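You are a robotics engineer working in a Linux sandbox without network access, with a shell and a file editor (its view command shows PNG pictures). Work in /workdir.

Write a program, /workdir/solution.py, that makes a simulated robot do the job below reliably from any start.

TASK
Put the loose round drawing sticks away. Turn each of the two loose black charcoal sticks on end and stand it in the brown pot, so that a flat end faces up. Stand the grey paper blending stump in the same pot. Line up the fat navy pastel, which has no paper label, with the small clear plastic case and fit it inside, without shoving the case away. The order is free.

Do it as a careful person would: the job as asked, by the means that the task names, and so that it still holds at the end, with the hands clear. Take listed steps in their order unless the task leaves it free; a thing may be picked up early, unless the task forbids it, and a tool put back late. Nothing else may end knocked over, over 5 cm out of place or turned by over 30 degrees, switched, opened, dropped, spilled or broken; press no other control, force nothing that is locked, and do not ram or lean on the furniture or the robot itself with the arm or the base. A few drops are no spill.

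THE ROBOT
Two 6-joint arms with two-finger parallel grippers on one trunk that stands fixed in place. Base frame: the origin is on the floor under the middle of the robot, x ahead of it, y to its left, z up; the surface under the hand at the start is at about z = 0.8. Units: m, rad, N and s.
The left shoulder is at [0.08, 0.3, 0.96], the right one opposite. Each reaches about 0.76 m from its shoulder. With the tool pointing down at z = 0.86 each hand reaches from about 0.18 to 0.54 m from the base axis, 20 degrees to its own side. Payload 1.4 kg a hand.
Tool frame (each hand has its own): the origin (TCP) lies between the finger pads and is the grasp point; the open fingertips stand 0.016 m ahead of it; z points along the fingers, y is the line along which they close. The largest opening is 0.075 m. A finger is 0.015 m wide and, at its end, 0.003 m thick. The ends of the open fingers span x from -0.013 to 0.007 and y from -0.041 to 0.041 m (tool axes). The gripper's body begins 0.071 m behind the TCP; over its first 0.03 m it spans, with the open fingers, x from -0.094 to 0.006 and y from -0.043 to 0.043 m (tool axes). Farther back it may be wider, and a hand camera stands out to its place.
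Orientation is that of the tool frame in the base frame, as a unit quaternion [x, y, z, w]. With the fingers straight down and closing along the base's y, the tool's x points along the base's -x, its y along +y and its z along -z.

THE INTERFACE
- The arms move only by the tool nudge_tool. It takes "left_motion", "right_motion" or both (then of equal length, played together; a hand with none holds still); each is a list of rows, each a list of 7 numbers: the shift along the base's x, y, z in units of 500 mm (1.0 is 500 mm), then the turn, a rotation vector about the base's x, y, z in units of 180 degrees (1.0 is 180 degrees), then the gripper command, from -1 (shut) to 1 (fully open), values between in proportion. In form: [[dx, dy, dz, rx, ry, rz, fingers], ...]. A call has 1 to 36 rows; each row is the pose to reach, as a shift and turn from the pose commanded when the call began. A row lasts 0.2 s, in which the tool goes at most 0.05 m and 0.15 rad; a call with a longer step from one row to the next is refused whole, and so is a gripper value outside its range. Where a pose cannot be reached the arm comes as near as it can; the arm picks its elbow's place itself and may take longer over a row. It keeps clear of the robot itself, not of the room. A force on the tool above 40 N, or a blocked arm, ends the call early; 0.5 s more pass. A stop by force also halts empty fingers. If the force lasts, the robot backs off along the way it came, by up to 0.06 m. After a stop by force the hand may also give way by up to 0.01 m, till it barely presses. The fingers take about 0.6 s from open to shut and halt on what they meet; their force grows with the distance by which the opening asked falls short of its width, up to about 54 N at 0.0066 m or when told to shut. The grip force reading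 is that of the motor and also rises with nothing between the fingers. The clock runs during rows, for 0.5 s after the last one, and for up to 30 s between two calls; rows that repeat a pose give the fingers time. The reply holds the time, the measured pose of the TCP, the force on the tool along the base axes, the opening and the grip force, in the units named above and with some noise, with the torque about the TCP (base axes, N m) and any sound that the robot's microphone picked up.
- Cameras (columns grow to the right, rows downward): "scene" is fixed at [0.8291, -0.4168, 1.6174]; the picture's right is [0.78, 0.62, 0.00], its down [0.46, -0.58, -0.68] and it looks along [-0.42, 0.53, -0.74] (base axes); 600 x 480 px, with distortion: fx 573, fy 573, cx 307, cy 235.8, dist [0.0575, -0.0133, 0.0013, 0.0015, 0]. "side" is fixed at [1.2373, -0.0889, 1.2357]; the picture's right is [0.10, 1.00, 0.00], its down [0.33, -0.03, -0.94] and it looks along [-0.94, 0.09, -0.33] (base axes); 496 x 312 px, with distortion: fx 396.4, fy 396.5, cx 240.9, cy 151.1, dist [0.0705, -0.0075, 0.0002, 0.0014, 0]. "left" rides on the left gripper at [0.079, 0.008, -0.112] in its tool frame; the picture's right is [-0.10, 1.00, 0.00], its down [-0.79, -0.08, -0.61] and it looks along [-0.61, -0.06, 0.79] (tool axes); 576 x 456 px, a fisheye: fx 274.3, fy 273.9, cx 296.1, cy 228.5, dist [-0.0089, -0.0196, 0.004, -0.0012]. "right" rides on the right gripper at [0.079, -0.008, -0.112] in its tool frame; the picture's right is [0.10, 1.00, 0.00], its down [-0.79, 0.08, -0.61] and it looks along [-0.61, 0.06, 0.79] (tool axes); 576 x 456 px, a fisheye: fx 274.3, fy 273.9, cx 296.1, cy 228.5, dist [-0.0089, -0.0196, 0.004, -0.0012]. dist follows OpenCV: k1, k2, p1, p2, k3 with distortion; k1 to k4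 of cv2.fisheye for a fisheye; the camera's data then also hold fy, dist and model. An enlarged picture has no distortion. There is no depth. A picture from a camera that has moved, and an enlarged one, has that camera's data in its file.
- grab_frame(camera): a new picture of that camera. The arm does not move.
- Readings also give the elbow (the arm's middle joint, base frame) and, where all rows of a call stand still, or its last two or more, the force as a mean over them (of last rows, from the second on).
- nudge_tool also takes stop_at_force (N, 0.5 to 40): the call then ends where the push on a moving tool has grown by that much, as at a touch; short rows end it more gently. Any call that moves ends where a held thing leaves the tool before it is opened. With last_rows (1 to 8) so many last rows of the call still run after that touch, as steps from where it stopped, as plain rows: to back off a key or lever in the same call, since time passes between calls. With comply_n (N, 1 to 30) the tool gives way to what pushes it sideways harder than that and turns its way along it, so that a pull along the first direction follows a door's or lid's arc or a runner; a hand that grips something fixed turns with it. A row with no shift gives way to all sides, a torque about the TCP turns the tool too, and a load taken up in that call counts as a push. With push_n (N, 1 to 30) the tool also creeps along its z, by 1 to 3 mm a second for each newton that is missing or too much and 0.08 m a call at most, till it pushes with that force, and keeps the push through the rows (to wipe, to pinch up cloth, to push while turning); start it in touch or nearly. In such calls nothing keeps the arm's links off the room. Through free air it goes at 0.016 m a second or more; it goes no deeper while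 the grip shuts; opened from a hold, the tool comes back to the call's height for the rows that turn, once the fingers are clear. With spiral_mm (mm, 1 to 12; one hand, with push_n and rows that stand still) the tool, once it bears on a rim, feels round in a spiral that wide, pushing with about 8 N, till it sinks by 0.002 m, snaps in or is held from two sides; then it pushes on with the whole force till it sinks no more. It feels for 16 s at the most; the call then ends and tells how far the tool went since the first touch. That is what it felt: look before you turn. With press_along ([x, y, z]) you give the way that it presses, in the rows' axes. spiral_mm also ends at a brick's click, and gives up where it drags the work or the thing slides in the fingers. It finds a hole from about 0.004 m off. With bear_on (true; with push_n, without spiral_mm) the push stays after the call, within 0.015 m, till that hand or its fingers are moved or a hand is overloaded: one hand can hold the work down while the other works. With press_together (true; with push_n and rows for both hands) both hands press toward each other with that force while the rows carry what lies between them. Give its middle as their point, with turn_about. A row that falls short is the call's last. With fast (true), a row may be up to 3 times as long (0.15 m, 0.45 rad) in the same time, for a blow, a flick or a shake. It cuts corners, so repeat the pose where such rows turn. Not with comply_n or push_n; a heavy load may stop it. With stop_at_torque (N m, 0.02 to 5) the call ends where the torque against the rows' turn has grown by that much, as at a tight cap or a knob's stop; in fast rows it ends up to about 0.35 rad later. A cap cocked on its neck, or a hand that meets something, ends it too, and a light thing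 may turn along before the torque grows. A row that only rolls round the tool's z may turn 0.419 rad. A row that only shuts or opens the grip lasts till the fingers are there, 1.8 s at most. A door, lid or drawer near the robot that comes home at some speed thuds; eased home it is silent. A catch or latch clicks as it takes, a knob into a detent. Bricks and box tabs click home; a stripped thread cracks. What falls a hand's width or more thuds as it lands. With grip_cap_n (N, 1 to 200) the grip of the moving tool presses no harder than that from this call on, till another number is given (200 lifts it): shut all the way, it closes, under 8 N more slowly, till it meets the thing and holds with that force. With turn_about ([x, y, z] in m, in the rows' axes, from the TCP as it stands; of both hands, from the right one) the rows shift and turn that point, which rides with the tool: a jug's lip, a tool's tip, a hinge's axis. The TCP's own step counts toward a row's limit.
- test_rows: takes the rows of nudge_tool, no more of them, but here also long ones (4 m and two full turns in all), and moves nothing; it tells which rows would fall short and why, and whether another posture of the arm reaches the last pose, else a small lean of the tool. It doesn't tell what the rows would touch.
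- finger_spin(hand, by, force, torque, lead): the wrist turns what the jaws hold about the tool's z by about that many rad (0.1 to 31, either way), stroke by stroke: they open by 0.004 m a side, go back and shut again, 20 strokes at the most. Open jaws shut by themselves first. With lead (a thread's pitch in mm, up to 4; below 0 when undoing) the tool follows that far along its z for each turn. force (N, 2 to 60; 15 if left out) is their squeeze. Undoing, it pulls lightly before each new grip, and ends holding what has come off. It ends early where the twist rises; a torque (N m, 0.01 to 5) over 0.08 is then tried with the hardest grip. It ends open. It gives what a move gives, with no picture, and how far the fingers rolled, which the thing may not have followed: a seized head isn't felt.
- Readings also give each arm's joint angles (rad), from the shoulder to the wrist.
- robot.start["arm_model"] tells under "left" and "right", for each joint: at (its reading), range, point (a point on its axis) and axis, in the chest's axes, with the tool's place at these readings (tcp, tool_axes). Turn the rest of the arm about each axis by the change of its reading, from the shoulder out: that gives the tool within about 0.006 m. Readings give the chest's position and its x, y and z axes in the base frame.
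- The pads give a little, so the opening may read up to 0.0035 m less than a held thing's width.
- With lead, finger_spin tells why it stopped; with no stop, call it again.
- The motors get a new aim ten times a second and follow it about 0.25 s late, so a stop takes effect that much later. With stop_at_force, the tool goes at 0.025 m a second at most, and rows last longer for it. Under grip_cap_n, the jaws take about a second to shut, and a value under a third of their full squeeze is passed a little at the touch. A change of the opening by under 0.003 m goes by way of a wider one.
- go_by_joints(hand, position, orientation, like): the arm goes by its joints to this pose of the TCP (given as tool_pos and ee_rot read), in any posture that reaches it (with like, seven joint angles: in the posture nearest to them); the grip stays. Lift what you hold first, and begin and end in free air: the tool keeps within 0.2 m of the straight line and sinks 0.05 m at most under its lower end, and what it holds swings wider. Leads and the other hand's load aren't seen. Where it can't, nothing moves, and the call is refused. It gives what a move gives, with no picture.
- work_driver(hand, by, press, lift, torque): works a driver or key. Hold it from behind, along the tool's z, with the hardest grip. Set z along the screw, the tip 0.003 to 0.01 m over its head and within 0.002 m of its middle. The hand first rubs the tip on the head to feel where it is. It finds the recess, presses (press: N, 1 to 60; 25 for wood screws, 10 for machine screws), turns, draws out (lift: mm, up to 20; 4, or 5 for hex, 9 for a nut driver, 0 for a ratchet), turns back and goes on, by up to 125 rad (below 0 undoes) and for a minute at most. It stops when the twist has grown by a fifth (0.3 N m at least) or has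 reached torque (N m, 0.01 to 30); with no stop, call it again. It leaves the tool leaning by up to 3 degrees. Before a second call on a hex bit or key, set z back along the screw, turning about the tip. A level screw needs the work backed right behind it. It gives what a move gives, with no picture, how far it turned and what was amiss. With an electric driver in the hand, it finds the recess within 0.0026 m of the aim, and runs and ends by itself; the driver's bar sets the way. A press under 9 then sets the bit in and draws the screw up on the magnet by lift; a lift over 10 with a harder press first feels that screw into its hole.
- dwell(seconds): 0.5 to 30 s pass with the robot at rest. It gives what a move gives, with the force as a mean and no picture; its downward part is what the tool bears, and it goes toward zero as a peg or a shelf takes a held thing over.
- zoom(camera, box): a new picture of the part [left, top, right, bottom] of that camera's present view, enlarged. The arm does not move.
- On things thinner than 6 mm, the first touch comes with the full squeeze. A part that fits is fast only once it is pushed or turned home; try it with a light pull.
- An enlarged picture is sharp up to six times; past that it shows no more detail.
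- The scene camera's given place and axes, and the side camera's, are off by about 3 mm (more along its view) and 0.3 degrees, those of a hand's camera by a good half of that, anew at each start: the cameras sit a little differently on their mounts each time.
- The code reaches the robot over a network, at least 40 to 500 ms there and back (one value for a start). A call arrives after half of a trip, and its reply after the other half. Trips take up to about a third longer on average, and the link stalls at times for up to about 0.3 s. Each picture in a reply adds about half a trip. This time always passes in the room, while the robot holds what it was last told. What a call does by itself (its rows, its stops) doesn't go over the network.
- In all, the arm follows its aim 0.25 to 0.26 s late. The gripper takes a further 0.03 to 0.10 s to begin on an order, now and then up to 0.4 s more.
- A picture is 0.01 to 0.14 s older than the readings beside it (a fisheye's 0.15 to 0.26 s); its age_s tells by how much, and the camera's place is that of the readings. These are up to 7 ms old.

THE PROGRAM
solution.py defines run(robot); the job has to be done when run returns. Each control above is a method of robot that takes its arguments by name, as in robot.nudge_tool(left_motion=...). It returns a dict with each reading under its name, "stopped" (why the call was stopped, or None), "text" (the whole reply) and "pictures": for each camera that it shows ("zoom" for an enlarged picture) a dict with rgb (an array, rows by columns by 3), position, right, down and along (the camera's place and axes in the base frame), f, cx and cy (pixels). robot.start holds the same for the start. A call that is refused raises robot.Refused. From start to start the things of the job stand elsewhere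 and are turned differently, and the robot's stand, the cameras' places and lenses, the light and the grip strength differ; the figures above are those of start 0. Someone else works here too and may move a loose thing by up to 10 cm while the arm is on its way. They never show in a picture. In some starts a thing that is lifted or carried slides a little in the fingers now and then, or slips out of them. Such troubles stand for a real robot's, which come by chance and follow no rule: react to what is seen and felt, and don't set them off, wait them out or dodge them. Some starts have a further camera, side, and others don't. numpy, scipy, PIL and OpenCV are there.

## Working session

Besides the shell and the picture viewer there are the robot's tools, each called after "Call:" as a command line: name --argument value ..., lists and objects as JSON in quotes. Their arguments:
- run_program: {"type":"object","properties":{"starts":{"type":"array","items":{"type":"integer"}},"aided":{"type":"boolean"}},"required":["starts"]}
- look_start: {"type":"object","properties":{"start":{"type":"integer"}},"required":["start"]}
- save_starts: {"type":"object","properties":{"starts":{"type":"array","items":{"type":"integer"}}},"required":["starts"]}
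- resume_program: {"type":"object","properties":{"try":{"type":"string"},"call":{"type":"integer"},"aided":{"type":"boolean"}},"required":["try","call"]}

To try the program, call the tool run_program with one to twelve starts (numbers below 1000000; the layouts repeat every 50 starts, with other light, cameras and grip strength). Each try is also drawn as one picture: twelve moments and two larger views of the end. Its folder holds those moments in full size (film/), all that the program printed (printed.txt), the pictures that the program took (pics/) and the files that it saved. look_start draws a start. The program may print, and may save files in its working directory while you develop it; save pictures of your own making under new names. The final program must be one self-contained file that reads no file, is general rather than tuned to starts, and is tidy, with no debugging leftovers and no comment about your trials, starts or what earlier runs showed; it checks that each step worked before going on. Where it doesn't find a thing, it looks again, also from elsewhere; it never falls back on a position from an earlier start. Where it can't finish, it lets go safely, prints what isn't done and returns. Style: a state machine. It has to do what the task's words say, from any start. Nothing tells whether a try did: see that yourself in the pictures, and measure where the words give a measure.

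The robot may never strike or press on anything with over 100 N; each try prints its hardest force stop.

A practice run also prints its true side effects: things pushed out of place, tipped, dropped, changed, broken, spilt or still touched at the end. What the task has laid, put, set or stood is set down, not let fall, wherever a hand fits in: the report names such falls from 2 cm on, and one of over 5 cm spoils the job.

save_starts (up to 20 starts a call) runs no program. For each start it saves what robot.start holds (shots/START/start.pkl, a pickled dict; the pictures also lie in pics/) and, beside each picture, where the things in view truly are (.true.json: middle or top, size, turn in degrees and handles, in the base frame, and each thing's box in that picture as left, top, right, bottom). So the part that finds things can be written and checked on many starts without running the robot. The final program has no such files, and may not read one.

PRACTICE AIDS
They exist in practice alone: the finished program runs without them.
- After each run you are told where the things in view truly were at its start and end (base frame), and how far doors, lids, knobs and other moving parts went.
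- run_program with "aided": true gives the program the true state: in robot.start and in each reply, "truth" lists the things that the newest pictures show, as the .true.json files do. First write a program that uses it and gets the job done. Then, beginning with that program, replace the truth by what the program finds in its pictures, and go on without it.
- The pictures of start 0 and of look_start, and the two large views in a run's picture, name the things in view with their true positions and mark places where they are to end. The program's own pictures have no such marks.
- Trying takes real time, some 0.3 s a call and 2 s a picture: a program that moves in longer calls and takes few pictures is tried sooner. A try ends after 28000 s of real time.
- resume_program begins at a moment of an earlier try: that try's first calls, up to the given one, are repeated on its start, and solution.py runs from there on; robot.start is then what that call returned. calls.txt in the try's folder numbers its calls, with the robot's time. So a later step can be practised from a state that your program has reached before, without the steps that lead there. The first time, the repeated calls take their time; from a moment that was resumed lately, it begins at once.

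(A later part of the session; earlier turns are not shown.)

View /workdir/runs/014_start11/film.png

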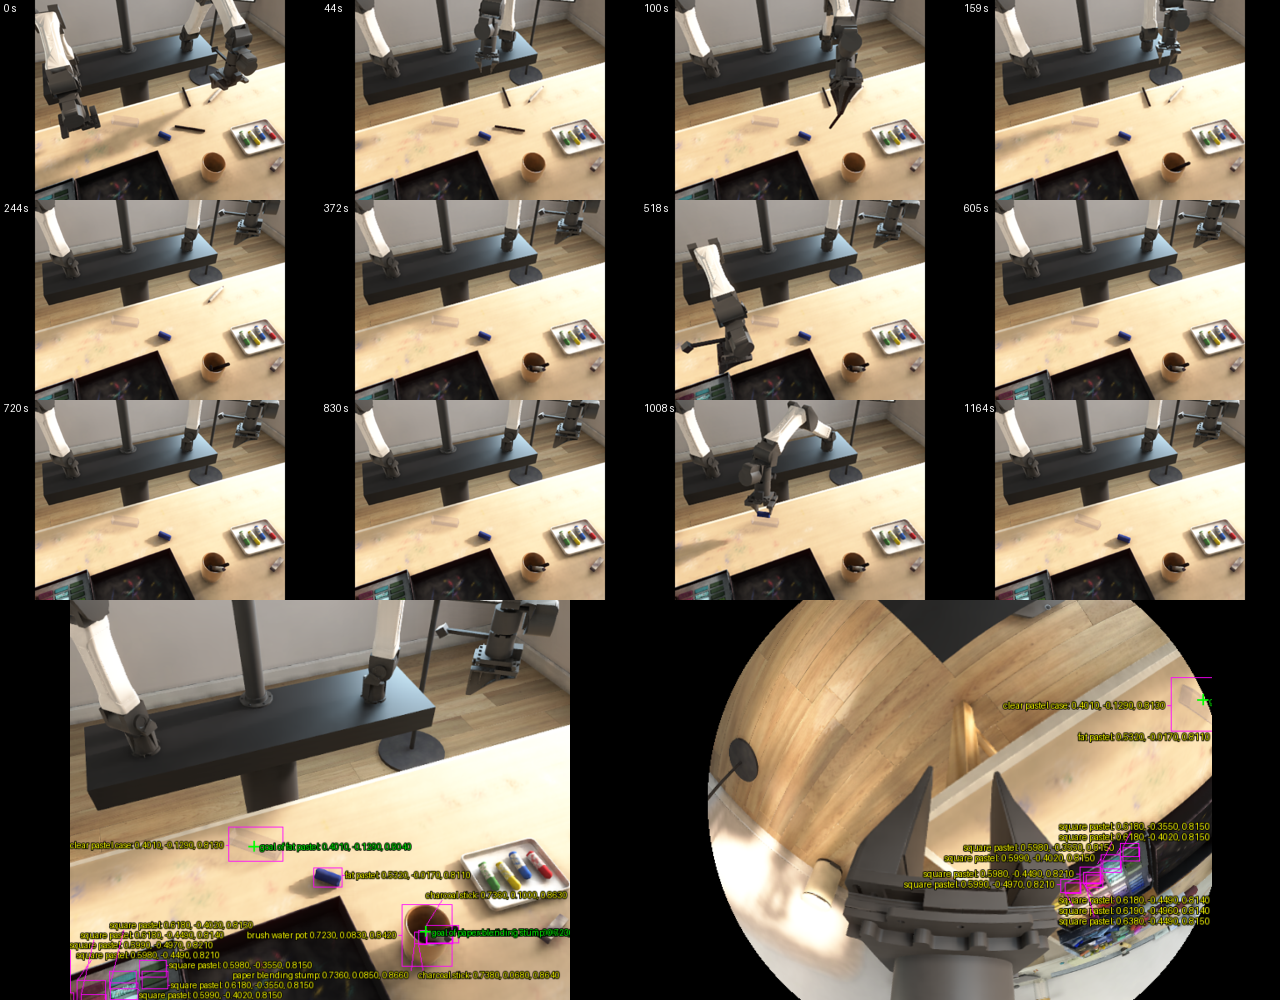

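```bash
cd /workdir; wc -l src/*; cat src/a_head.py src/b_vision.py
```

```text
   75 src/a_head.py
  387 src/b_vision.py
  255 src/c_arm.py
  259 src/d_plan.py
  475 src/e_job.py
 1451 total
"""Put the loose drawing sticks away.

Two charcoal sticks and the blending stump are stood in the pot, and the navy
pastel is laid in its clear case. A state machine surveys the table, picks one
thing, stows it and surveys again, so a thing that was moved or has slipped is
simply found and fetched once more.

Poses are 4 x 4 matrices in the base frame; many functions take stacks of them.
"""
from dataclasses import dataclass
from enum import Enum, auto
from itertools import product

import cv2
import numpy as np
from scipy.spatial.transform import Rotation

UP = np.array([0.0, 0.0, 1.0])
DEGREE = np.pi / 180
TABLE = 0.8
FLOOR = 0.004  # thickness of the bottom of both the pot and the case


# -------------------------------------------------------------------- geometry

def heading(yaw):
    return np.stack([np.cos(yaw), np.sin(yaw), np.zeros_like(yaw)], -1)


def shift(vector):
    vector = np.asarray(vector, float)
    pose = np.tile(np.eye(4), vector.shape[:-1] + (1, 1))
    pose[..., :3, 3] = vector
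    return pose


def turn(vector, about=(0, 0, 0)):
    """The motion that turns by a rotation vector about a point."""
    vector = np.array(vector, float)
    pose = shift(np.zeros_like(vector))
    pose[..., :3, :3] = Rotation.from_rotvec(vector.reshape(-1, 3)).as_matrix().reshape(
        vector.shape + (3,))
    return shift(about) @ pose @ shift(np.negative(about))


def turn_between(start, end):
    return Rotation.from_matrix(end[:3, :3] @ start[:3, :3].T).as_rotvec()


def origin(pose):
    return pose[..., :3, 3]


def carry(pose, points):
    """Points that are given in a pose's own frame, in the frame outside."""
    return np.asarray(points) @ np.swapaxes(pose[..., :3, :3], -1, -2) + pose[..., None, :3, 3]


def pinned(pose, point, place):
    """The pose, shifted so that a point of its own frame comes to a place."""
    return shift(place - carry(pose, [point])[..., 0, :]) @ pose


def tool_axes(yaw, lean=0.0, roll=0.0):
    """Fingers down and the tool's x toward yaw; rolled about that line, then leaned toward it."""
    x, y = np.eye(3)[:2]
    return (turn(np.multiply.outer(yaw, UP)) @ turn(np.multiply.outer(np.pi + roll, x))
            @ turn(np.multiply.outer(lean, y)))


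def line_angle(angle):
    """The angle between two undirected lines, within a quarter turn."""
    return (angle + np.pi / 2) % np.pi - np.pi / 2


# ------------------------------------------------------------------ the things

def rod(profile):
    """Surface points of a body round the x axis, from (x, radius) pairs."""
    around = np.linspace(0, 2 * np.pi, 24, endpoint=False)
    return np.array([[x, r * np.cos(a), r * np.sin(a)] for x, r in profile for a in around])


def vase(profile):
    """Surface points of a body round the z axis, from (z, radius) pairs."""
    return rod(profile)[:, ::-1]


def box(length, width, height, corner):
    """Surface points of a box with rounded upright edges."""
    return np.array([[sx * (length / 2 - corner + corner * np.cos(a)),
                      sy * (width / 2 - corner + corner * np.sin(a)), sz * height / 2]
                     for sx, sy, sz in product((-1, 1), repeat=3)
                     for a in np.linspace(0, np.pi / 2, 4)])


@dataclass(frozen=True, eq=False)
class Part:
    """A convex piece of a thing. Its cue weighs by how much it is lighter, bluer, and either
    lighter or darker than its surroundings; steps beyond its limits belong to other things."""
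    points: np.ndarray
    cue: tuple
    limits: tuple
    probes: int

    def step(self, inner, outer, dim):
        """How much a change of colour looks like this part's edge (-1 to 1); NaN if hidden."""
        change = inner - outer
        value = np.tanh(change @ np.float32(self.cue[:2]) + self.cue[2] * np.abs(change[..., 0]))
        value[(np.abs(change) > self.limits).any(-1)] = 0
        value[outer[..., 0] < dim] = 0.15
        return value


@dataclass(frozen=True, eq=False)
class Kind:
    """A sort of thing, with the ranges by which its colour differs from the table's."""
    name: str
    length: float
    width: float
    height: float
    parts: tuple
    lightness: tuple
    blueness: tuple
    least_score: float

    def suits(self, contrast):
        light, blue = np.moveaxis(contrast, -1, 0)
        return ((self.lightness[0] < light) & (light < self.lightness[1])
                & (self.blueness[0] < blue) & (blue < self.blueness[1]))


CHARCOAL = Kind("charcoal stick", 0.124, 0.010, 0.010,
                (Part(rod([(-0.0605, 0.0046), (0.0605, 0.0046)]), (-1.8, 0, 0), (9, 0.8), 64),),
                (-9, -0.6), (-0.5, 0.8), 0.55)
STUMP = Kind("blending stump", 0.145, 0.014, 0.014,
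             (Part(rod([(-0.0725, 0.001), (-0.052, 0.007), (0.052, 0.007), (0.0725, 0.001)]),
                   (0, 6, 4), (1.5, 0.45), 56),),
             (-1.1, 0.8), (-0.15, 0.45), 0.5)
STUMP_TIPS = tuple(Part(rod([(x, 0.005)]), (-2.5, 0, 0), (9, 0.6), 7) for x in (-0.0585, 0.0585))
PASTEL = Kind("navy pastel", 0.051, 0.023, 0.023,
              (Part(rod([(-0.0252, 0.009), (-0.024, 0.0107), (0.024, 0.0107), (0.0252, 0.009)]),
                    (0, 2.2, 0), (9, 9), 48),),
              (-2.6, 0), (0.4, 9), 0.5)
CASE = Kind("clear case", 0.112, 0.032, 0.027,
            (Part(box(0.1106, 0.032, 0.027, 0.003), (-1, 20, 0), (0.45, 0.3), 96),),
            (-0.4, 0.35), (-0.04, 0.3), 0.45)
POT = Kind("pot", 0.075, 0.075, 0.085,
           (Part(vase([(-0.0425, 0.028), (-0.0275, 0.0325), (0.0025, 0.0375), (0.0425, 0.037)]),
                 (0, -6, 1.5), (9, 9), 64),
            Part(vase([(0.0425, 0.033)]), (-2, 0, 0), (9, 9), 32)),
           (-3, 0.9), (-9, 0.3), 0.45)


@dataclass(eq=False)
class Thing:
    """A thing as seen. Its pose lies at its middle, with x along its length."""
    kind: Kind
    pose: np.ndarray
    score: float = 0.0

    @classmethod
    def on_table(cls, kind, place, yaw):
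        return cls(kind, shift([*place[:2], TABLE + kind.height / 2]) @ turn(yaw * UP))

    @property
    def middle(self):
        return origin(self.pose)

    @property
    def yaw(self):
        return np.arctan2(self.pose[1, 0], self.pose[0, 0])

    @property
    def surface(self):
        return carry(self.pose, np.concatenate([part.points for part in self.kind.parts]))

    def laid_flat(self):
        """The same thing at the height of the table."""
        return Thing(self.kind, Thing.on_table(self.kind, self.middle, self.yaw).pose, self.score)

    def distance_to(self, points):
        """Level distance from points to the thing's footprint, taken as a capsule."""
        offset = (np.asarray(points) - self.middle)[..., :2]
        axis = heading(self.yaw)[:2]
        half = (self.kind.length - self.kind.width) / 2
        along = np.clip(offset @ axis, -half, half)
        return np.linalg.norm(offset - along[..., None] * axis, axis=-1) - self.kind.width / 2

    def coincides(self, other):
        parallel = self.kind is POT or abs(line_angle(self.yaw - other.yaw)) < 0.25
        return parallel and self.distance_to(other.middle) < 0.003


# ---------------------------------------------------------------------- seeing

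class View:
    """One picture, with its camera's geometry and its colours as lightness and blueness."""

    def __init__(self, picture, eye=None):
        self.picture = picture
        self.eye = np.asarray(picture["position"] if eye is None else eye, float)
        self.axes = np.array([picture["right"], picture["down"], picture["along"]], float)
        logs = np.log(cv2.GaussianBlur(picture["rgb"].astype(np.float32), (0, 0), 0.7) + 8)
        self.colours = np.dstack([logs.mean(2), logs[..., 2] - logs[..., :2].mean(2)])
        self.dim = np.percentile(self.colours[..., 0], 90) - 1.3
        if picture.get("model") == "fisheye":
            rows, columns = np.indices(logs.shape[:2])
            radius = np.hypot(columns - picture["cx"], rows - picture["cy"])
            self.colours[radius > 1.02 * picture["f"]] = np.nan

    def pixels(self, points):
        picture = self.picture
        x, y, z = np.moveaxis((np.asarray(points) - self.eye) @ self.axes.T, -1, 0)
        k = picture.get("dist")
        if picture.get("model") == "fisheye":
            r = np.maximum(np.hypot(x, y), 1e-9)
            t = np.minimum(np.arctan2(r, z), 1.6)
            gain = t * (1 + k[0] * t**2 + k[1] * t**4 + k[2] * t**6 + k[3] * t**8) / r
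            x, y = x * gain, y * gain
        else:
            z = np.maximum(z, 1e-3)
            x, y = np.clip(x / z, -1.5, 1.5), np.clip(y / z, -1.5, 1.5)
            if k is not None:
                r2 = x * x + y * y
                gain = 1 + k[0] * r2 + k[1] * r2**2 + k[4] * r2**3
                x, y = (x * gain + 2 * k[2] * x * y + k[3] * (r2 + 2 * x * x),
                        y * gain + k[2] * (r2 + 2 * y * y) + 2 * k[3] * x * y)
        return np.stack([picture["cx"] + picture["f"] * x,
                         picture["cy"] + picture.get("fy", picture["f"]) * y], -1)

    def sample(self, points):
        """Colours at a two-dimensional array of points; NaN where they aren't shown."""
        return cv2.remap(self.colours, self.pixels(points).astype(np.float32), None,
                         cv2.INTER_LINEAR, borderValue=(np.nan,) * 4)

    def hide(self, points, margin=5):
        """Blank out the convex body with these corner points."""
        hull = cv2.convexHull(np.int32(np.round(self.pixels(points))))
        mask = cv2.fillConvexPoly(np.zeros(self.colours.shape[:2], np.uint8), hull, 1)
        self.colours[cv2.dilate(mask, np.ones((2 * margin + 1,) * 2, np.uint8)) > 0] = np.nan

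    def grain(self, point):
        """The size of a pixel at that point."""
        return np.linalg.norm(point - self.eye) / self.picture["f"]

    def sight_axes(self, point):
        """Two directions across the line of sight to a point, and that line."""
        ray = (point - self.eye) / np.linalg.norm(point - self.eye)
        across = self.axes[0] - ray * (self.axes[0] @ ray)
        across /= np.linalg.norm(across)
        return np.array([across, np.cross(ray, across), ray])


def outlines(view, kind, pose, plane=None):
    """The edges that a thing shows, as (part, points, outward normals), cast onto a plane
    through its middle. Corners get more than their share of points, so that ends count."""
    plane = view.sight_axes(origin(pose)) if plane is None else plane
    depth = (origin(pose) - view.eye) @ plane[2]

    def cast(points):
        rays = (carry(pose, points) - view.eye) @ plane.T
        return rays[:, :2] * depth / rays[:, 2:]

    found = []
    for part in kind.parts:
        flat = cast(part.points)
        hull = flat[cv2.convexHull(np.float32(flat * 1000), returnPoints=False)[:, 0]]
        edges = np.roll(hull, -1, 0) - hull
        lengths = np.linalg.norm(edges, axis=1) + 1e-9
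        normals = np.column_stack([edges[:, 1], -edges[:, 0]]) / lengths[:, None]
        shares = lengths * np.abs((hull - hull.mean(0)) @ normals.T).max(0)**0.55 + 1e-12
        ends = np.cumsum(shares)
        marks = (np.arange(part.probes) + 0.5) / part.probes * ends[-1]
        edge = np.searchsorted(ends, marks)
        spots = hull[edge] + edges[edge] * (1 - (ends[edge] - marks) / shares[edge])[:, None]
        found.append((part, spots, normals[edge]))
    for part in STUMP_TIPS if kind is STUMP else ():
        facing = part.points[:, 1:] @ ((view.eye - origin(pose)) @ pose[:3, 1:3])
        seam = part.points[np.argsort(-facing)[:part.probes]]
        inward = cast(0.98 * seam) - cast(seam)
        found.append((part, cast(seam), inward / np.linalg.norm(inward, axis=1, keepdims=True)))
    return [(part, view.eye + depth * plane[2] + spots @ plane[:2], normals @ plane[:2])
            for part, spots, normals in found]


def evidence(view, silhouettes, width):
    """For each part and each point of its silhouette, how clearly the colour steps there."""
    offsets = width * np.array([-1, -2, 1, 2])[:, None, None]
    steps = []
    for part, spots, normals in silhouettes:
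        colours = view.sample(spots + offsets * normals)
        steps.append(part.step(colours[:2], colours[2:], view.dim).mean(0))
    return steps


def agreement(view, kind, pose, width):
    steps = evidence(view, outlines(view, kind, pose), width)
    return np.nan_to_num(np.concatenate(steps), nan=0.3).mean()


def interior(kind, spots, normals):
    """Points that lie well inside a silhouette."""
    middle = spots.mean(0)
    inside = spots - normals * kind.width * np.array([0.2, 0.35])[:, None, None]
    return middle + (inside - middle) * (0.75 if kind is STUMP else 1)


def sureness(view, kind, pose):
    """How well the picture bears a thing out: by its edge all round, and by its colour."""
    silhouettes = outlines(view, kind, pose)
    _, spots, normals = silhouettes[0]
    inside = view.sample(interior(kind, spots, normals))
    around = view.sample(spots + normals * np.array([0.004, 0.008])[:, None, None])
    inside, around = inside[np.isfinite(inside[..., 0])], around[around[..., 0] > view.dim]
    if min(len(inside), len(around)) < 0.5 * len(spots):
        return 0.0
    width = max(0.001, kind.width / 30, 0.7 * view.grain(origin(pose)))
    steps = [np.nan_to_num(step, nan=0.3) for step in evidence(view, silhouettes, width)]
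    facing = normals @ np.cross(pose[:3, 0], view.sight_axes(origin(pose))[2])
    stretches = [steps[0][facing >= 0], steps[0][facing < 0], *steps[1:]]
    edge = min(np.concatenate(steps).mean(), min(s.mean() for s in stretches) + 0.2)
    return float(edge * kind.suits(inside - np.median(around, 0)).mean())


def lies_free(view, thing):
    """Is there the same ground on all sides of a thing, unlike at the edge of a tray?"""
    _, spots, normals = outlines(view, thing.kind, thing.pose)[0]
    ring = view.sample(spots + normals * np.array([0.008, 0.014])[:, None, None])
    ring = ring[np.isfinite(ring[..., 0])]
    if len(ring) < len(spots) / 2:
        return False
    ground = np.median(ring[ring[:, 0] >= np.median(ring[:, 0])], 0)
    return (np.abs(ring - ground) < (0.8, 0.2)).all(-1).mean() > 0.56


def climb(score, start, stride):
    """Pattern search for the highest score, with strides that halve twice."""
    best, top = start, score(start)
    for size in (stride, stride / 2, stride / 4):
        for _ in range(12):
            before = top
            for step in np.concatenate([np.eye(len(start)), -np.eye(len(start))]) * size:
                value = score(best + step)
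                if value > top:
                    best, top = best + step, value
            if top == before:
                break
    return best


def fit(view, guess, shifts, turns=(), pivot=None):
    """Slide a thing's silhouette onto the picture, shifting it along the given
    directions and turning it about the given axes."""
    kind = guess.kind
    pivot = guess.middle if pivot is None else pivot
    shifts = np.reshape(shifts, (-1, 3))
    turns = np.reshape(turns, (-1, 3)) * 2 / kind.length

    def posed(amounts):
        return (shift(amounts[:len(shifts)] @ shifts)
                @ turn(amounts[len(shifts):] @ turns, pivot) @ guess.pose)

    fine = max(0.0007, kind.width / 60, 0.8 * view.grain(guess.middle))
    amounts = np.zeros(len(shifts) + len(turns))
    for width, stride in ((max(fine, 0.0015), 0.003), (fine, 0.001)):
        amounts = climb(lambda a: agreement(view, kind, posed(a), width) - 20 * a @ a,
                        amounts, stride)
    return Thing(kind, posed(amounts), sureness(view, kind, posed(amounts)))


def fit_lying(view, guess, ranged=False):
    """Fit a thing on the table. If ranged, its apparent size also tells how far off it is."""
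    shifts = [guess.pose[:3, 0], guess.pose[:3, 1]]
    if ranged:
        shifts.append(2 * view.sight_axes(guess.middle)[2])
    return fit(view, guess, shifts, [] if guess.kind is POT else [UP])


def level_grid(centre, reach, cell, level):
    xs, ys = (np.arange(-r, r, cell) + c for c, r in zip(centre, reach))
    x, y = np.meshgrid(xs, ys, indexing="ij")
    return np.dstack([x, y, np.full_like(x, level)])


def contrast_map(colours, radius):
    """By how much each cell of a grid differs from the prevailing colour round it."""
    usual = np.ma.median(np.ma.masked_invalid(colours.reshape(-1, 2)), 0).filled(0)
    levels = np.uint8(np.clip(np.nan_to_num(colours - usual) * 60 + 128, 0, 255))
    medians = [cv2.medianBlur(layer, 2 * radius + 1) for layer in cv2.split(levels)]
    return colours - usual - (np.dstack(medians) - 128.0) / 60


def rough_places(view, kind, centre, reach, count):
    """The best matches of a kind's silhouette over all places and headings in a window."""
    cell, pad, directions = 0.002, 60, 16
    grid = level_grid(centre, np.add(reach, pad * cell), cell, TABLE + kind.height / 2)
    colours = view.sample(grid)
    slack = np.ones((5, 5) if kind.height > 0.025 else (3, 3), np.uint8)
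    edges = {}
    for k in range(directions):
        dx, dy, _ = 1.4 * heading(2 * np.pi * k / directions)
        inner, outer = (cv2.warpAffine(colours, np.float32([[1, 0, s * dy], [0, 1, s * dx]]),
                                       colours.shape[1::-1]) for s in (1, -1))
        for part in kind.parts + (STUMP_TIPS if kind is STUMP else ()):
            step = np.nan_to_num(part.step(inner, outer, view.dim), nan=0.15)
            edges[part, k] = (step + cv2.dilate(step, slack)) / 2
    unlike = np.float32(~kind.suits(contrast_map(colours, 30)) & np.isfinite(colours[..., 0]))
    places = grid[pad:-pad, pad:-pad]
    rows, columns = places.shape[:2]

    def shifted(layer, spot):
        i, j = (pad + min(max(round((s - c) / cell), -pad), pad)
                for s, c in zip(spot[:2].tolist(), centre))
        return layer[i:i + rows, j:j + columns]

    best, best_yaw = np.full((rows, columns), -np.inf), np.zeros((rows, columns))
    for yaw in [0.0] if kind is POT else np.arange(0, np.pi, 0.008 / kind.length):
        total = np.zeros((rows, columns), np.float32)
        silhouettes = outlines(view, kind, Thing.on_table(kind, centre, yaw).pose, np.eye(3))
        for part, spots, normals in silhouettes:
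            facing = np.round(np.arctan2(normals[:, 1], normals[:, 0]) / (2 * np.pi) * directions)
            for spot, k in zip(spots, facing.astype(int) % directions):
                total += shifted(edges[part, k], spot)
        for spot in interior(kind, *silhouettes[0][1:])[1]:
            total -= shifted(unlike, spot)
        best_yaw[total > best] = yaw
        best = np.maximum(best, total)
    guesses = []
    while len(guesses) < count and best.max() > -np.inf:
        i, j = np.unravel_index(np.argmax(best), best.shape)
        guesses.append(Thing.on_table(kind, places[i, j], best_yaw[i, j]))
        near = np.linalg.norm(places - places[i, j], axis=-1) < max(reach) / 6
        best[near & (guesses[-1].distance_to(places) < 0.004)] = -np.inf
    return guesses


def surest(things, least_score):
    """The things that score high enough, the surest first and each only once."""
    kept = []
    for thing in sorted(things, key=lambda t: -t.score):
        if thing.score >= least_score and not any(t.coincides(thing) for t in kept):
            kept.append(thing)
    return kept


def find(view, kind, centre, reach, count=8, ranged=False, leniency=0.0):
    """Things of one kind whose middles lie within reach of centre, the surest first."""
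    fits = [fit_lying(view, guess, ranged)
            for guess in rough_places(view, kind, centre[:2], reach, count)]
    return surest(fits, kind.least_score - leniency)


def table_edge(view):
    """The x of the table's near edge, where most of a line along y turns darker."""
    grid = level_grid((0.3, 0), (0.17, 0.4), 0.002, TABLE)
    light = view.sample(grid)[..., 0]
    change = light[4:] - light[:-4]
    shares = (change > 0.12).sum(1) / np.maximum(np.isfinite(change).sum(1), 50)
    return grid[np.flatnonzero(shares > 0.5).max(initial=0), 0, 0]
```

```bash
cd /workdir; cat src/c_arm.py src/d_plan.py
```

```text
# -------------------------------------------------------------------- the arms

SHOULDERS = {"left": np.array([0.06, 0.3, 0.96]), "right": np.array([0.06, -0.3, 0.96])}
SHOULDER_LINK, UPPER_ARM, FOREARM, WRIST_LINK = 0.02, 0.264, 0.2522, 0.074
ELBOW_BEND = 0.2404  # the elbow's reading when the arm is straight
WRIST_TO_TOOL = np.array([0.044, 0.0, 0.1663])
JOINT_LOW = np.array([-2.5, -1.536, 0.0, -1.536, -1.536, -2.059])
JOINT_HIGH = np.array([2.5, 2.059, 3.054, 1.536, 1.536, 2.059])
FULL_GAP = 0.075
GRIP_FORCE = 20
FINGER_OUTLINE = [(0.006, 0.016), (-0.0055, 0.016), (-0.018, 0.0), (-0.028, -0.01),
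                  (-0.037, -0.02), (-0.052, -0.03), (-0.066, -0.04), (-0.092, -0.052),
                  (0.006, -0.052), (0.006, -0.02), (0.006, 0.0)]
GRIPPER_BODY = list(product((-0.094, -0.044, 0.006), (-0.043, 0.043), (-0.071, -0.1)))
CAMERA_BODY = list(product((0.062, 0.096), (-0.025, 0.025), (-0.129, -0.095)))
HAND_BODY = np.array(GRIPPER_BODY + CAMERA_BODY)


def finger_points(gap):
    """Corner points of the two fingers in the tool frame, those of the tip first."""
    return np.array([[[x, side * (gap / 2 + thickness), z] for x, z in FINGER_OUTLINE
                      for thickness in (0, 0.003 + 0.06 * (0.016 - z))] for side in (-1, 1)])


def hand_points(gap):
    return np.concatenate([*finger_points(gap), HAND_BODY])


def tip_height(pose, gap):
    """How far the lowest corner of the fingertips is above the table."""
    return carry(pose, finger_points(gap)[:, :4].reshape(-1, 3))[..., 2].min(-1) - TABLE


def tool_pose(side, joints):
    """The tool's pose for six joint angles."""
    out = heading(joints[0])

    def along(angle):
        return np.sin(angle) * out + np.cos(angle) * UP

    pitch = joints[1:4].sum()
    wrist = (SHOULDERS[side] + SHOULDER_LINK * out + UPPER_ARM * along(joints[1])
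             + FOREARM * along(joints[1] + joints[2] - ELBOW_BEND) + WRIST_LINK * along(pitch))
    z = np.cos(joints[4]) * along(pitch) + np.sin(joints[4]) * np.cross(UP, out)
    unrolled = along(pitch + np.pi / 2)
    x = np.cos(joints[5]) * unrolled + np.sin(joints[5]) * np.cross(z, unrolled)
    pose = shift(wrist)
    pose[:3, :3] = np.column_stack([x, np.cross(z, x), z])
    return pose @ shift(WRIST_TO_TOOL)


def solve_joints(side, pose):
    """Joint angles for tool poses, and how much reach is left there (negative: too far)."""
    x, z = pose[..., :3, 0], pose[..., :3, 2]
    wrist = origin(pose @ shift(-WRIST_TO_TOOL)) - SHOULDERS[side]
    azimuth = np.arctan2(wrist[..., 1], wrist[..., 0])
    out = heading(azimuth)
    pitch = np.arctan2((z * out).sum(-1), z[..., 2]) % (2 * np.pi)
    ahead = (wrist * out).sum(-1) - SHOULDER_LINK - WRIST_LINK * np.sin(pitch)
    above = wrist[..., 2] - WRIST_LINK * np.cos(pitch)
    span = np.hypot(ahead, above)
    elbow = np.arccos(np.clip((span**2 - UPPER_ARM**2 - FOREARM**2) / (2 * UPPER_ARM * FOREARM),
                              -1, 1))
    shoulder = (np.arctan2(ahead, above)
                - np.arctan2(FOREARM * np.sin(elbow), UPPER_ARM + FOREARM * np.cos(elbow)))
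    unrolled = np.cos(pitch)[..., None] * out - np.sin(pitch)[..., None] * UP
    joints = np.stack([
        azimuth, shoulder, elbow + ELBOW_BEND, pitch - shoulder - elbow - ELBOW_BEND,
        np.arcsin(np.clip((z * np.cross(UP, out)).sum(-1), -1, 1)),
        np.arctan2((x * np.cross(z, unrolled)).sum(-1), (x * unrolled).sum(-1))], -1)
    slack = np.minimum(joints - JOINT_LOW, JOINT_HIGH - joints).min(-1)
    return joints, np.minimum(UPPER_ARM + FOREARM - span, 0.12 * slack)


def spare_reach(side, *poses):
    return np.min([solve_joints(side, pose)[1] for pose in poses], 0)


def trunk_room(pose):
    """How much nearer to the trunk the robot would let the hand come."""
    return np.minimum(carry(pose, GRIPPER_BODY)[..., 0].min(-1) - 0.178,
                      carry(pose, CAMERA_BODY)[..., 0].min(-1) - 0.125)


def raised(pose, height):
    return shift(np.multiply.outer(height, UP)) @ pose


def between(start, end, part):
    return (shift((origin(end) - origin(start)) * part)
            @ turn(turn_between(start, end) * part, origin(start)) @ start)


def straight(start, end, pace=0.02):
    """Rows from one pose to another along a line, at most pace apart."""
    way, spin = origin(end) - origin(start), turn_between(start, end)
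    count = int(max(np.linalg.norm(way) / pace, np.linalg.norm(spin) / min(0.12, 6 * pace))) + 1
    return [between(start, end, (row + 1) / count) for row in range(count)]


class Arm:
    """One arm. Its joints are soft and sticky, so every move is measured from where the
    tool has really got to, and exact poses are always approached from above."""

    def __init__(self, robot, side):
        self.robot, self.side = robot, side
        self.opening = FULL_GAP
        self.misread = 0.0  # how much too high the readings are, as last felt on the table
        self.parked = False
        self.read(robot.start)

    def read(self, reply):
        self.reading = shift(reply[f"{self.side}_tool_pos"]) @ turn(
            Rotation.from_quat(reply[f"{self.side}_ee_rot"]).as_rotvec())
        self.gap = reply[f"{self.side}_finger_gap"]

    @property
    def pose(self):
        return raised(self.reading, -self.misread)

    @property
    def laden(self):
        return self.opening == 0 and self.gap > 0.004

    def holds(self, kind):
        width = kind.length if kind is PASTEL else kind.width
        return self.laden and -0.0045 < self.gap - width < 0.004

    def play(self, path, rest=1):
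        """Go through these poses; False if the move was cut short."""
        self.parked = False
        path, start = list(path) + list(path[-1:]) * rest, self.pose
        for first in range(0, len(path), 36):
            rows = [[*map(float, (origin(pose) - origin(start)) / 0.5),
                     *map(float, turn_between(start, pose) / np.pi),
                     float(2 * self.opening / FULL_GAP - 1)] for pose in path[first:first + 36]]
            try:
                reply = self.robot.nudge_tool(**{f"{self.side}_motion": rows},
                                              grip_cap_n=GRIP_FORCE)
            except self.robot.Refused:
                return False
            self.read(reply)
            if reply["stopped"]:
                return False
            start = path[first + len(rows) - 1]
        return True

    def go(self, *poses, pace=0.02):
        stops = [self.pose, *poses]
        return self.play([row for start, end in zip(stops, poses)
                          for row in straight(start, end, pace)])

    def rise(self, height, pace=0.015):
        return self.go(raised(self.pose, height), pace=pace)

    def set_fingers(self, opening):
        self.opening = min(opening, FULL_GAP)
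        self.play([self.pose], rest=0)

    def miss(self, pose, point=(0, 0, 0)):
        """From where a point of the tool frame is to where it would be at that pose."""
        return carry(pose, [point])[0] - carry(self.pose, [point])[0]

    def settle(self, pose, tolerance, point=(0, 0, 0)):
        """Come down onto a pose, and do so again while a point of the tool frame misses it."""
        for _ in range(3):
            if not self.go(raised(pose, 0.016), pose, pace=0.008):
                return False
            if np.linalg.norm(self.miss(pose, point) * [1, 1, 0.6]) < tolerance:
                break
        return True

    def lower(self, pose, point):
        """Ease a point of the tool frame down to a pose, till it is there or rests on something,
        and take the pressure off again. Returns how far short it has stayed."""
        left, strain = -self.miss(pose, point)[2], 0.0
        for _ in range(16):
            if left < 0.002 or strain > (0.007 if left < 0.008 else 0.032):
                break
            step = np.clip(left / 2, 0.006, 0.025 if strain < 0.008 else 0.008)
            goal = between(self.pose, pose, min(step / left, 1))
            moved = self.go(raised(goal, min(left - step, 0)), pace=0.008)
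            progress = left + self.miss(pose, point)[2]
            left -= progress
            strain = max(step - progress, 0) + (strain if progress < 0.003 else 0)
            if not moved:
                return left
        self.rise(strain)
        return left

    def wiggle(self, stroke, sink):
        """Go to and fro, and less far sideways, while sinking: what sticks then comes free."""
        parts = np.linspace(0, 1, 25)[1:, None]
        self.play(shift(np.sin(6 * np.pi * parts) * stroke
                        + np.sin(4 * np.pi * parts) * np.cross(UP, stroke) * 0.45
                        - parts * sink * UP) @ self.pose)

    def swing(self, pose, world=None, load=None):
        """Go far by turning the joints evenly, arching over what is in the way."""
        start = solve_joints(self.side, self.pose)[0]
        end = solve_joints(self.side, raised(pose, 0.016))[0]
        points = hand_points(max(self.gap, self.opening))
        if load is not None:
            points = np.concatenate([points, load.surface[::6]])
        parts = np.linspace(0, 1, int(np.abs(end - start).max() / 0.09) + 8)
        for arch in np.arange(0, 0.4, 0.04):
            path = np.array([tool_pose(self.side, start + (end - start) * part
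                                       - np.eye(6)[1] * arch * np.sin(np.pi * part))
                             for part in parts])
            if world is None or world.lets_pass(carry(path, points)):
                break
        stops = [self.pose, *path[1:]]
        rows = [row for a, b in zip(stops, stops[1:]) for row in straight(a, b, 0.04)]
        return self.play(rows + straight(path[-1], pose, 0.008))

    def park(self, world):
        """Go beside the table's work area, out of the scene camera's way."""
        if self.parked:
            return
        sign = np.sign(SHOULDERS[self.side][1])
        if tip_height(self.pose, self.gap) < 0.04:
            self.rise(0.06)
        self.misread, self.opening = 0.0, FULL_GAP / 2
        self.parked = self.swing(shift([0.22, sign * 0.47, 0.95]) @ tool_axes(np.pi + sign * 0.8),
                                 world)

    def touch_table(self, pose):
        """Lower the fingertips onto the table at that pose, and so learn where the table is."""
        pose = raised(pose, -tip_height(pose, self.gap))
        aim = raised(pose, -0.004)
        self.go(raised(pose, 0.032), aim, pace=0.008)
        pressed = origin(self.pose)[2] - origin(aim)[2]
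        for _ in range(5):
            before = origin(self.pose)[2]
            self.rise(-0.006)
            pressed += 0.006 - (before - origin(self.pose)[2])
            if pressed > 0.007 and before - origin(self.pose)[2] < 0.0025:
                break
        else:
            return False
        height = tip_height(self.pose, self.gap)
        if pressed > 0.012:
            self.rise(pressed - 0.009)
        self.misread += height
        return abs(self.misread) < 0.022

    def look(self):
        """A picture of the hand's camera, with the fingers blanked out."""
        picture = self.robot.grab_frame(camera=self.side)["pictures"][self.side]
        view = View(picture, picture["position"] - UP * self.misread)
        for finger in finger_points(self.gap):
            view.hide(carry(self.pose, finger))
        return view


# -------------------------------------------------------------------- planning

HOVER = 0.045
CASE_DEPTH = CASE.height - FLOOR
STICKS = (CHARCOAL, STUMP)
GRIP_OFFSET = {CHARCOAL: 0.047, STUMP: 0.042, PASTEL: 0.0}  # from the middle, away from the foot
STICK_PINCH = (0.0, 0.0, 0.011)
PASTEL_PINCH = (-0.003, 0.0, 0.014)  # shallow, so that the fingertips fit into the case too
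ROLLS = np.arange(-18, 19, 3) * DEGREE


class World:
    """What stands on the table: the known things, the tall dark lid, and other clutter."""
    CELL = 0.004
    LID_TOP, CLUTTER_TOP = TABLE + 0.05, TABLE + 0.025

    def __init__(self, view, edge, things, setbacks):
        self.edge, self.things = edge, things
        self.setbacks = setbacks  # (side, pose) of grasps that came to nothing
        grid = level_grid((0.5, 0), (0.45, 0.6), self.CELL, TABLE + 0.005)
        self.corner = grid[0, 0, :2]
        on_table = grid[..., 0] > edge + 0.02
        dark = np.all([view.sample(grid + UP * z)[..., 0] < view.dim for z in (0, 0.04)], 0)
        dark = cv2.morphologyEx(np.uint8(dark & on_table), cv2.MORPH_CLOSE, np.ones((3, 3)))
        self.to_lid = self.distances(cv2.morphologyEx(dark, cv2.MORPH_OPEN, np.ones((9, 9))))
        view = View(view.picture)
        for thing in things:
            view.hide(thing.surface, margin=7)
        marks = (np.abs(contrast_map(view.sample(grid + UP * 0.008), 20)) > (0.35, 0.16)).any(-1)
        self.to_clutter = self.distances(marks & on_table)

    def distances(self, mask):
        return cv2.distanceTransform(np.uint8(mask == 0), cv2.DIST_L2, 5) * self.CELL

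    def room_over(self, distances, top, points):
        cells = np.clip(np.round((points[..., :2] - self.corner) / self.CELL).astype(int),
                        0, np.subtract(distances.shape, 1))
        return np.maximum(distances[cells[..., 0], cells[..., 1]], points[..., 2] - top)

    def room(self, points, without=None):
        """How far sets of points keep from the lid and from the known things."""
        rooms = [np.maximum(thing.distance_to(points), points[..., 2] - TABLE - thing.kind.height)
                 for thing in self.things if thing is not without]
        return np.min([self.room_over(self.to_lid, self.LID_TOP, points), *rooms], (0, -1))

    def elbow_room(self, points):
        return self.room_over(self.to_clutter, self.CLUTTER_TOP, points).min(-1)

    def lets_pass(self, points):
        """Does a path keep as clear of everything as its ends allow?"""
        room = np.minimum(self.room(points), points[..., 2].min(-1) - self.CLUTTER_TOP)
        steps = np.arange(len(room))
        wanted = np.minimum(room[0] + 0.004 * steps, room[-1] + 0.004 * steps[::-1])
        return (room >= np.minimum(wanted, 0.035) - 0.005).all()

    def one(self, kind):
        return next((thing for thing in self.things if thing.kind is kind), None)

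    def swap(self, old, new=None):
        self.things = [thing for thing in self.things if thing is not old] + [new] * bool(new)


@dataclass
class Grasp:
    """A way to hold a thing: which of its ends is the foot, and how the tool leans."""
    side: str
    flip: float
    lean: float
    roll: float
    offset: float
    cost: float

    def pose(self, thing):
        return grasp_pose(thing.kind, thing.middle, thing.yaw + self.flip, self.lean, self.roll,
                          self.offset)

    def reachable_pose(self, thing):
        """The planned pose, leaned a little if the thing lies farther off than was thought."""
        less, aside = np.meshgrid(np.arange(0, 13, 1.5), np.arange(-9, 10, 1.5))
        poses = grasp_pose(thing.kind, thing.middle, np.full_like(less, thing.yaw + self.flip),
                           self.lean - less * DEGREE, self.roll + aside * DEGREE, self.offset)
        lack = np.maximum(0, 0.004 - spare_reach(self.side, poses, raised(poses, 0.03)))
        return poses.reshape(-1, 4, 4)[np.argmin(np.hypot(less, 1.5 * aside) + 3000 * lack)]


@dataclass
class Plan:
    """A thing to fetch. With a stopover, it is first laid down where it can be gripped better."""
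    thing: Thing
    grasp: Grasp
    cost: float
    stopover: Thing = None


def approach_gap(kind):
    return {PASTEL: FULL_GAP, CASE: PASTEL.length + 0.012}.get(kind, kind.width + 0.024)


def grasp_pose(kind, middle, yaw, lean, roll, offset):
    """The pastel is held by its ends, on the table as in the case. A stick is held from both
    sides, with the fingertips on the table and its foot toward the tool's x."""
    if kind not in STICKS:
        return pinned(tool_axes(yaw + np.pi / 2, lean, roll), PASTEL_PINCH, middle)
    pose = pinned(tool_axes(yaw, lean, roll), STICK_PINCH, middle - offset * heading(yaw))
    return raised(pose, -tip_height(pose, kind.width))


def shortfall(value, enough):
    return np.maximum(0, 1 - value / enough)**2


def awkwardness(world, side, poses, gap, without):
    """The cost of coming down to these poses: by reach, by neighbours, by the table's edge,
    and by how like they are to grasps that have failed."""
    spare = np.minimum(spare_reach(side, poses, raised(poses, HOVER + 0.01)), trunk_room(poses))
    points = carry(poses, hand_points(gap))
    room = world.room(points, without)
    inward = carry(poses, finger_points(gap)[:, 1])[..., 0].min(-1) - world.edge
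    cost = (2 * shortfall(spare, 0.02) + 10 * shortfall(room, 0.014)
            + 3 * shortfall(world.elbow_room(points), 0.01)
            + np.minimum(3 * shortfall(inward, 0.012), 9))
    for failed in (pose for hand, pose in world.setbacks if hand == side):
        unlikeness = (np.linalg.norm(origin(poses) - origin(failed), axis=-1) / 0.06
                      + np.linalg.norm(poses[..., :3, :3] - failed[:3, :3], axis=(-2, -1)))
        cost = cost + 4 * np.maximum(0, 1 - unlikeness)
    return np.where((spare > 0.003) & (room > -0.003), cost, np.inf)


def grasps(world, side, thing, leans, best_lean, offset=0.0):
    """The best grasp of a thing for each of its ends and each lean, the cheapest first."""
    flip, lean, roll = np.meshgrid((0, np.pi), np.multiply(leans, DEGREE), ROLLS, indexing="ij")
    poses = grasp_pose(thing.kind, thing.middle, thing.yaw + flip, lean, roll, offset)
    cost = (awkwardness(world, side, poses, approach_gap(thing.kind), thing)
            + (roll / DEGREE / (10 if thing.kind in STICKS else 5))**2
            + ((lean / DEGREE - best_lean) / (20 if thing.kind is PASTEL else 10))**2)
    best = [(*index, np.argmin(cost[index])) for index in np.ndindex(cost.shape[:2])]
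    return sorted((Grasp(side, flip[i], lean[i], roll[i], offset, cost[i])
                   for i in best if np.isfinite(cost[i])), key=lambda grasp: grasp.cost)


def case_grasp(world, side):
    """How a hand would hold the pastel once it lies in the case; None if out of reach."""
    return next(iter(grasps(world, side, world.one(CASE), range(-36, 1, 4), -12)), None)


def foot_of(held):
    return carry(held.pose, [[held.kind.length / 2, 0, 0]])[0]


def pot_poses(world, side, held, pot, slot, margin=0.005):
    """Tool poses from which to see the pot, to enter it and to stand a held stick in it.

    The first two sticks get to lean to either side, out of the way of the fingers. The tool
    points nearly level, and the less it is pitched down, the farther it reaches."""
    way = pot.middle - SHOULDERS[side]
    azimuth = np.arctan2(way[1], way[0])
    out, aside = heading(azimuth), heading(azimuth + np.pi / 2) * {0: 1, 1: -1}.get(slot, 0)
    upright = np.arctan2(held.pose[2, 0], held.pose[0, 0])
    rim, bottom = pot.middle + UP * POT.height / 2, pot.middle + UP * (FLOOR - POT.height / 2)

    def first_within_reach(options):
        pitch, place = map(np.array, zip(*options))
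        poses = pinned(turn(np.cross(UP, aside) * 7 * DEGREE)
                       @ tool_axes(np.full_like(pitch, azimuth + np.pi), pitch - np.pi / 2),
                       foot_of(held), place)
        points = carry(poses, HAND_BODY)
        fine = ((spare_reach(side, poses) > margin) & (world.room(points) > 0.012)
                & (points[..., 2].min(-1) > world.CLUTTER_TOP))
        return (poses[np.argmax(fine)], np.argmax(fine)) if fine.any() else (None, None)

    tilts = np.arange(-3, 13, 1.5) * DEGREE
    pitches = [(max(upright - tilt, 8 * DEGREE), ahead)
               for tilt, ahead in [*zip(tilts, -0.03 * tilts), (tilts[-1], -0.012)]]
    seated, strain = first_within_reach([(pitch, bottom - 0.010 * aside + ahead * out)
                                         for pitch, ahead in pitches])
    if seated is None:
        return None
    pitch, ahead = pitches[strain]
    entry, _ = first_within_reach([
        (max(pitch - less, 0), rim + 0.018 * UP - 0.005 * aside + (ahead - 0.02 * less) * out)
        for less in np.arange(0, 22, 3) * DEGREE])
    lookout, _ = first_within_reach([
        (pitch, rim + 0.022 * UP - 0.115 * out + beside * np.cross(UP, out))
        for pitch in np.arange(35, 10, -3) * DEGREE
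        for beside in np.multiply((-0.055, 0.055), 1 if slot == 0 else -1)])
    if entry is None or lookout is None:
        return None
    return lookout, entry, seated, 0.3 * strain + 0.6 * max(strain - 5, 0)**2


def as_gripped(pose, thing, grasp):
    """A thing in the tool frame, with its x toward its foot, once the fingers have centred it."""
    local = np.linalg.inv(pose) @ thing.pose @ turn(grasp.flip * UP)
    if thing.kind is PASTEL:
        return Thing(PASTEL, shift(origin(local) * [1, 0, 1]) @ turn(np.pi / 2 * UP))
    pitch = np.arctan2(local[2, 0], local[0, 0])
    return Thing(thing.kind, shift(origin(local) * [1, 0, 1]) @ turn([0, -pitch, 0]))


def direct_plans(world, thing, slot):
    """Ways to take a thing straight to where it belongs."""
    for side in SHOULDERS:
        if thing.kind is PASTEL:
            seat = case_grasp(world, side)
            for grasp in grasps(world, side, thing, range(-30, 16, 5), 0)[:1] if seat else ():
                yield Plan(thing, grasp, grasp.cost + seat.cost)
            continue
        for grasp in grasps(world, side, thing, (14, 18, 22), 22, GRIP_OFFSET[thing.kind])[:3]:
            held = as_gripped(grasp.pose(thing), thing, grasp)
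            poses = pot_poses(world, side, held, world.one(POT), slot)
            if poses:
                yield Plan(thing, grasp, grasp.cost + poses[-1])


def stopovers(world, thing):
    """Free places for a thing, from which one hand or the other can grip it well."""
    kind = thing.kind
    x, y, yaw = np.meshgrid(np.arange(world.edge + 0.04, 0.56, 0.025), np.arange(-0.3, 0.4, 0.03),
                            np.arange(0, 2 * np.pi, 15 * DEGREE))
    middle = np.stack([x, y, np.full_like(x, TABLE + kind.height / 2)], -1).reshape(-1, 3)
    yaw = yaw.reshape(-1)
    body = middle[:, None] + heading(yaw)[:, None] * np.linspace(-0.5, 0.5, 9)[:, None] * kind.length
    cost = (10 * shortfall(world.room(body, thing), 0.045)
            + 6 * shortfall(world.elbow_room(body), 0.03)
            + 10 * shortfall(body[..., 0].min(-1) - world.edge, 0.06)
            + 6 * np.linalg.norm(middle - thing.middle, axis=1))
    poses = grasp_pose(kind, middle, yaw, np.full_like(yaw, 0 if kind is PASTEL else 22 * DEGREE),
                       np.zeros_like(yaw), GRIP_OFFSET[kind])
    for side in SHOULDERS:
        total = cost + awkwardness(world, side, poses, approach_gap(kind), thing) + 2 * shortfall(
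            spare_reach(side, poses), 0.05)
        for i in np.argsort(total)[:60:6]:
            if np.isfinite(total[i]):
                yield total[i], Thing.on_table(kind, middle[i], yaw[i])


def stopover_plans(world, thing, slot):
    """Ways to lay a thing down elsewhere first, for a better grip or for the other hand."""
    leans = range(-30, 21, 5)
    picks = {side: grasps(world, side, thing, leans, 10) for side in SHOULDERS}
    for cost, stopover in sorted(stopovers(world, thing), key=lambda option: option[0]):
        world.swap(thing, stopover)
        onward = min((plan.cost for plan in direct_plans(world, stopover, slot)), default=np.inf)
        lays = {side: grasps(world, side, stopover, leans, 10) for side in SHOULDERS}
        world.swap(stopover, thing)
        for side in SHOULDERS:
            for pick, lay in product(picks[side], lays[side]):
                if pick.lean == lay.lean and np.isfinite(onward):
                    place = Thing.on_table(thing.kind, stopover.middle, stopover.yaw + lay.flip)
                    yield Plan(thing, pick, 4 + cost + onward + (pick.cost + lay.cost) / 2, place)


def best_plan(world, thing, slot):
    plans = list(direct_plans(world, thing, slot))
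    if not any(plan.cost < 9 for plan in plans):
        plans += stopover_plans(world, thing, slot)
    return min(plans, key=lambda plan: plan.cost, default=None)
```

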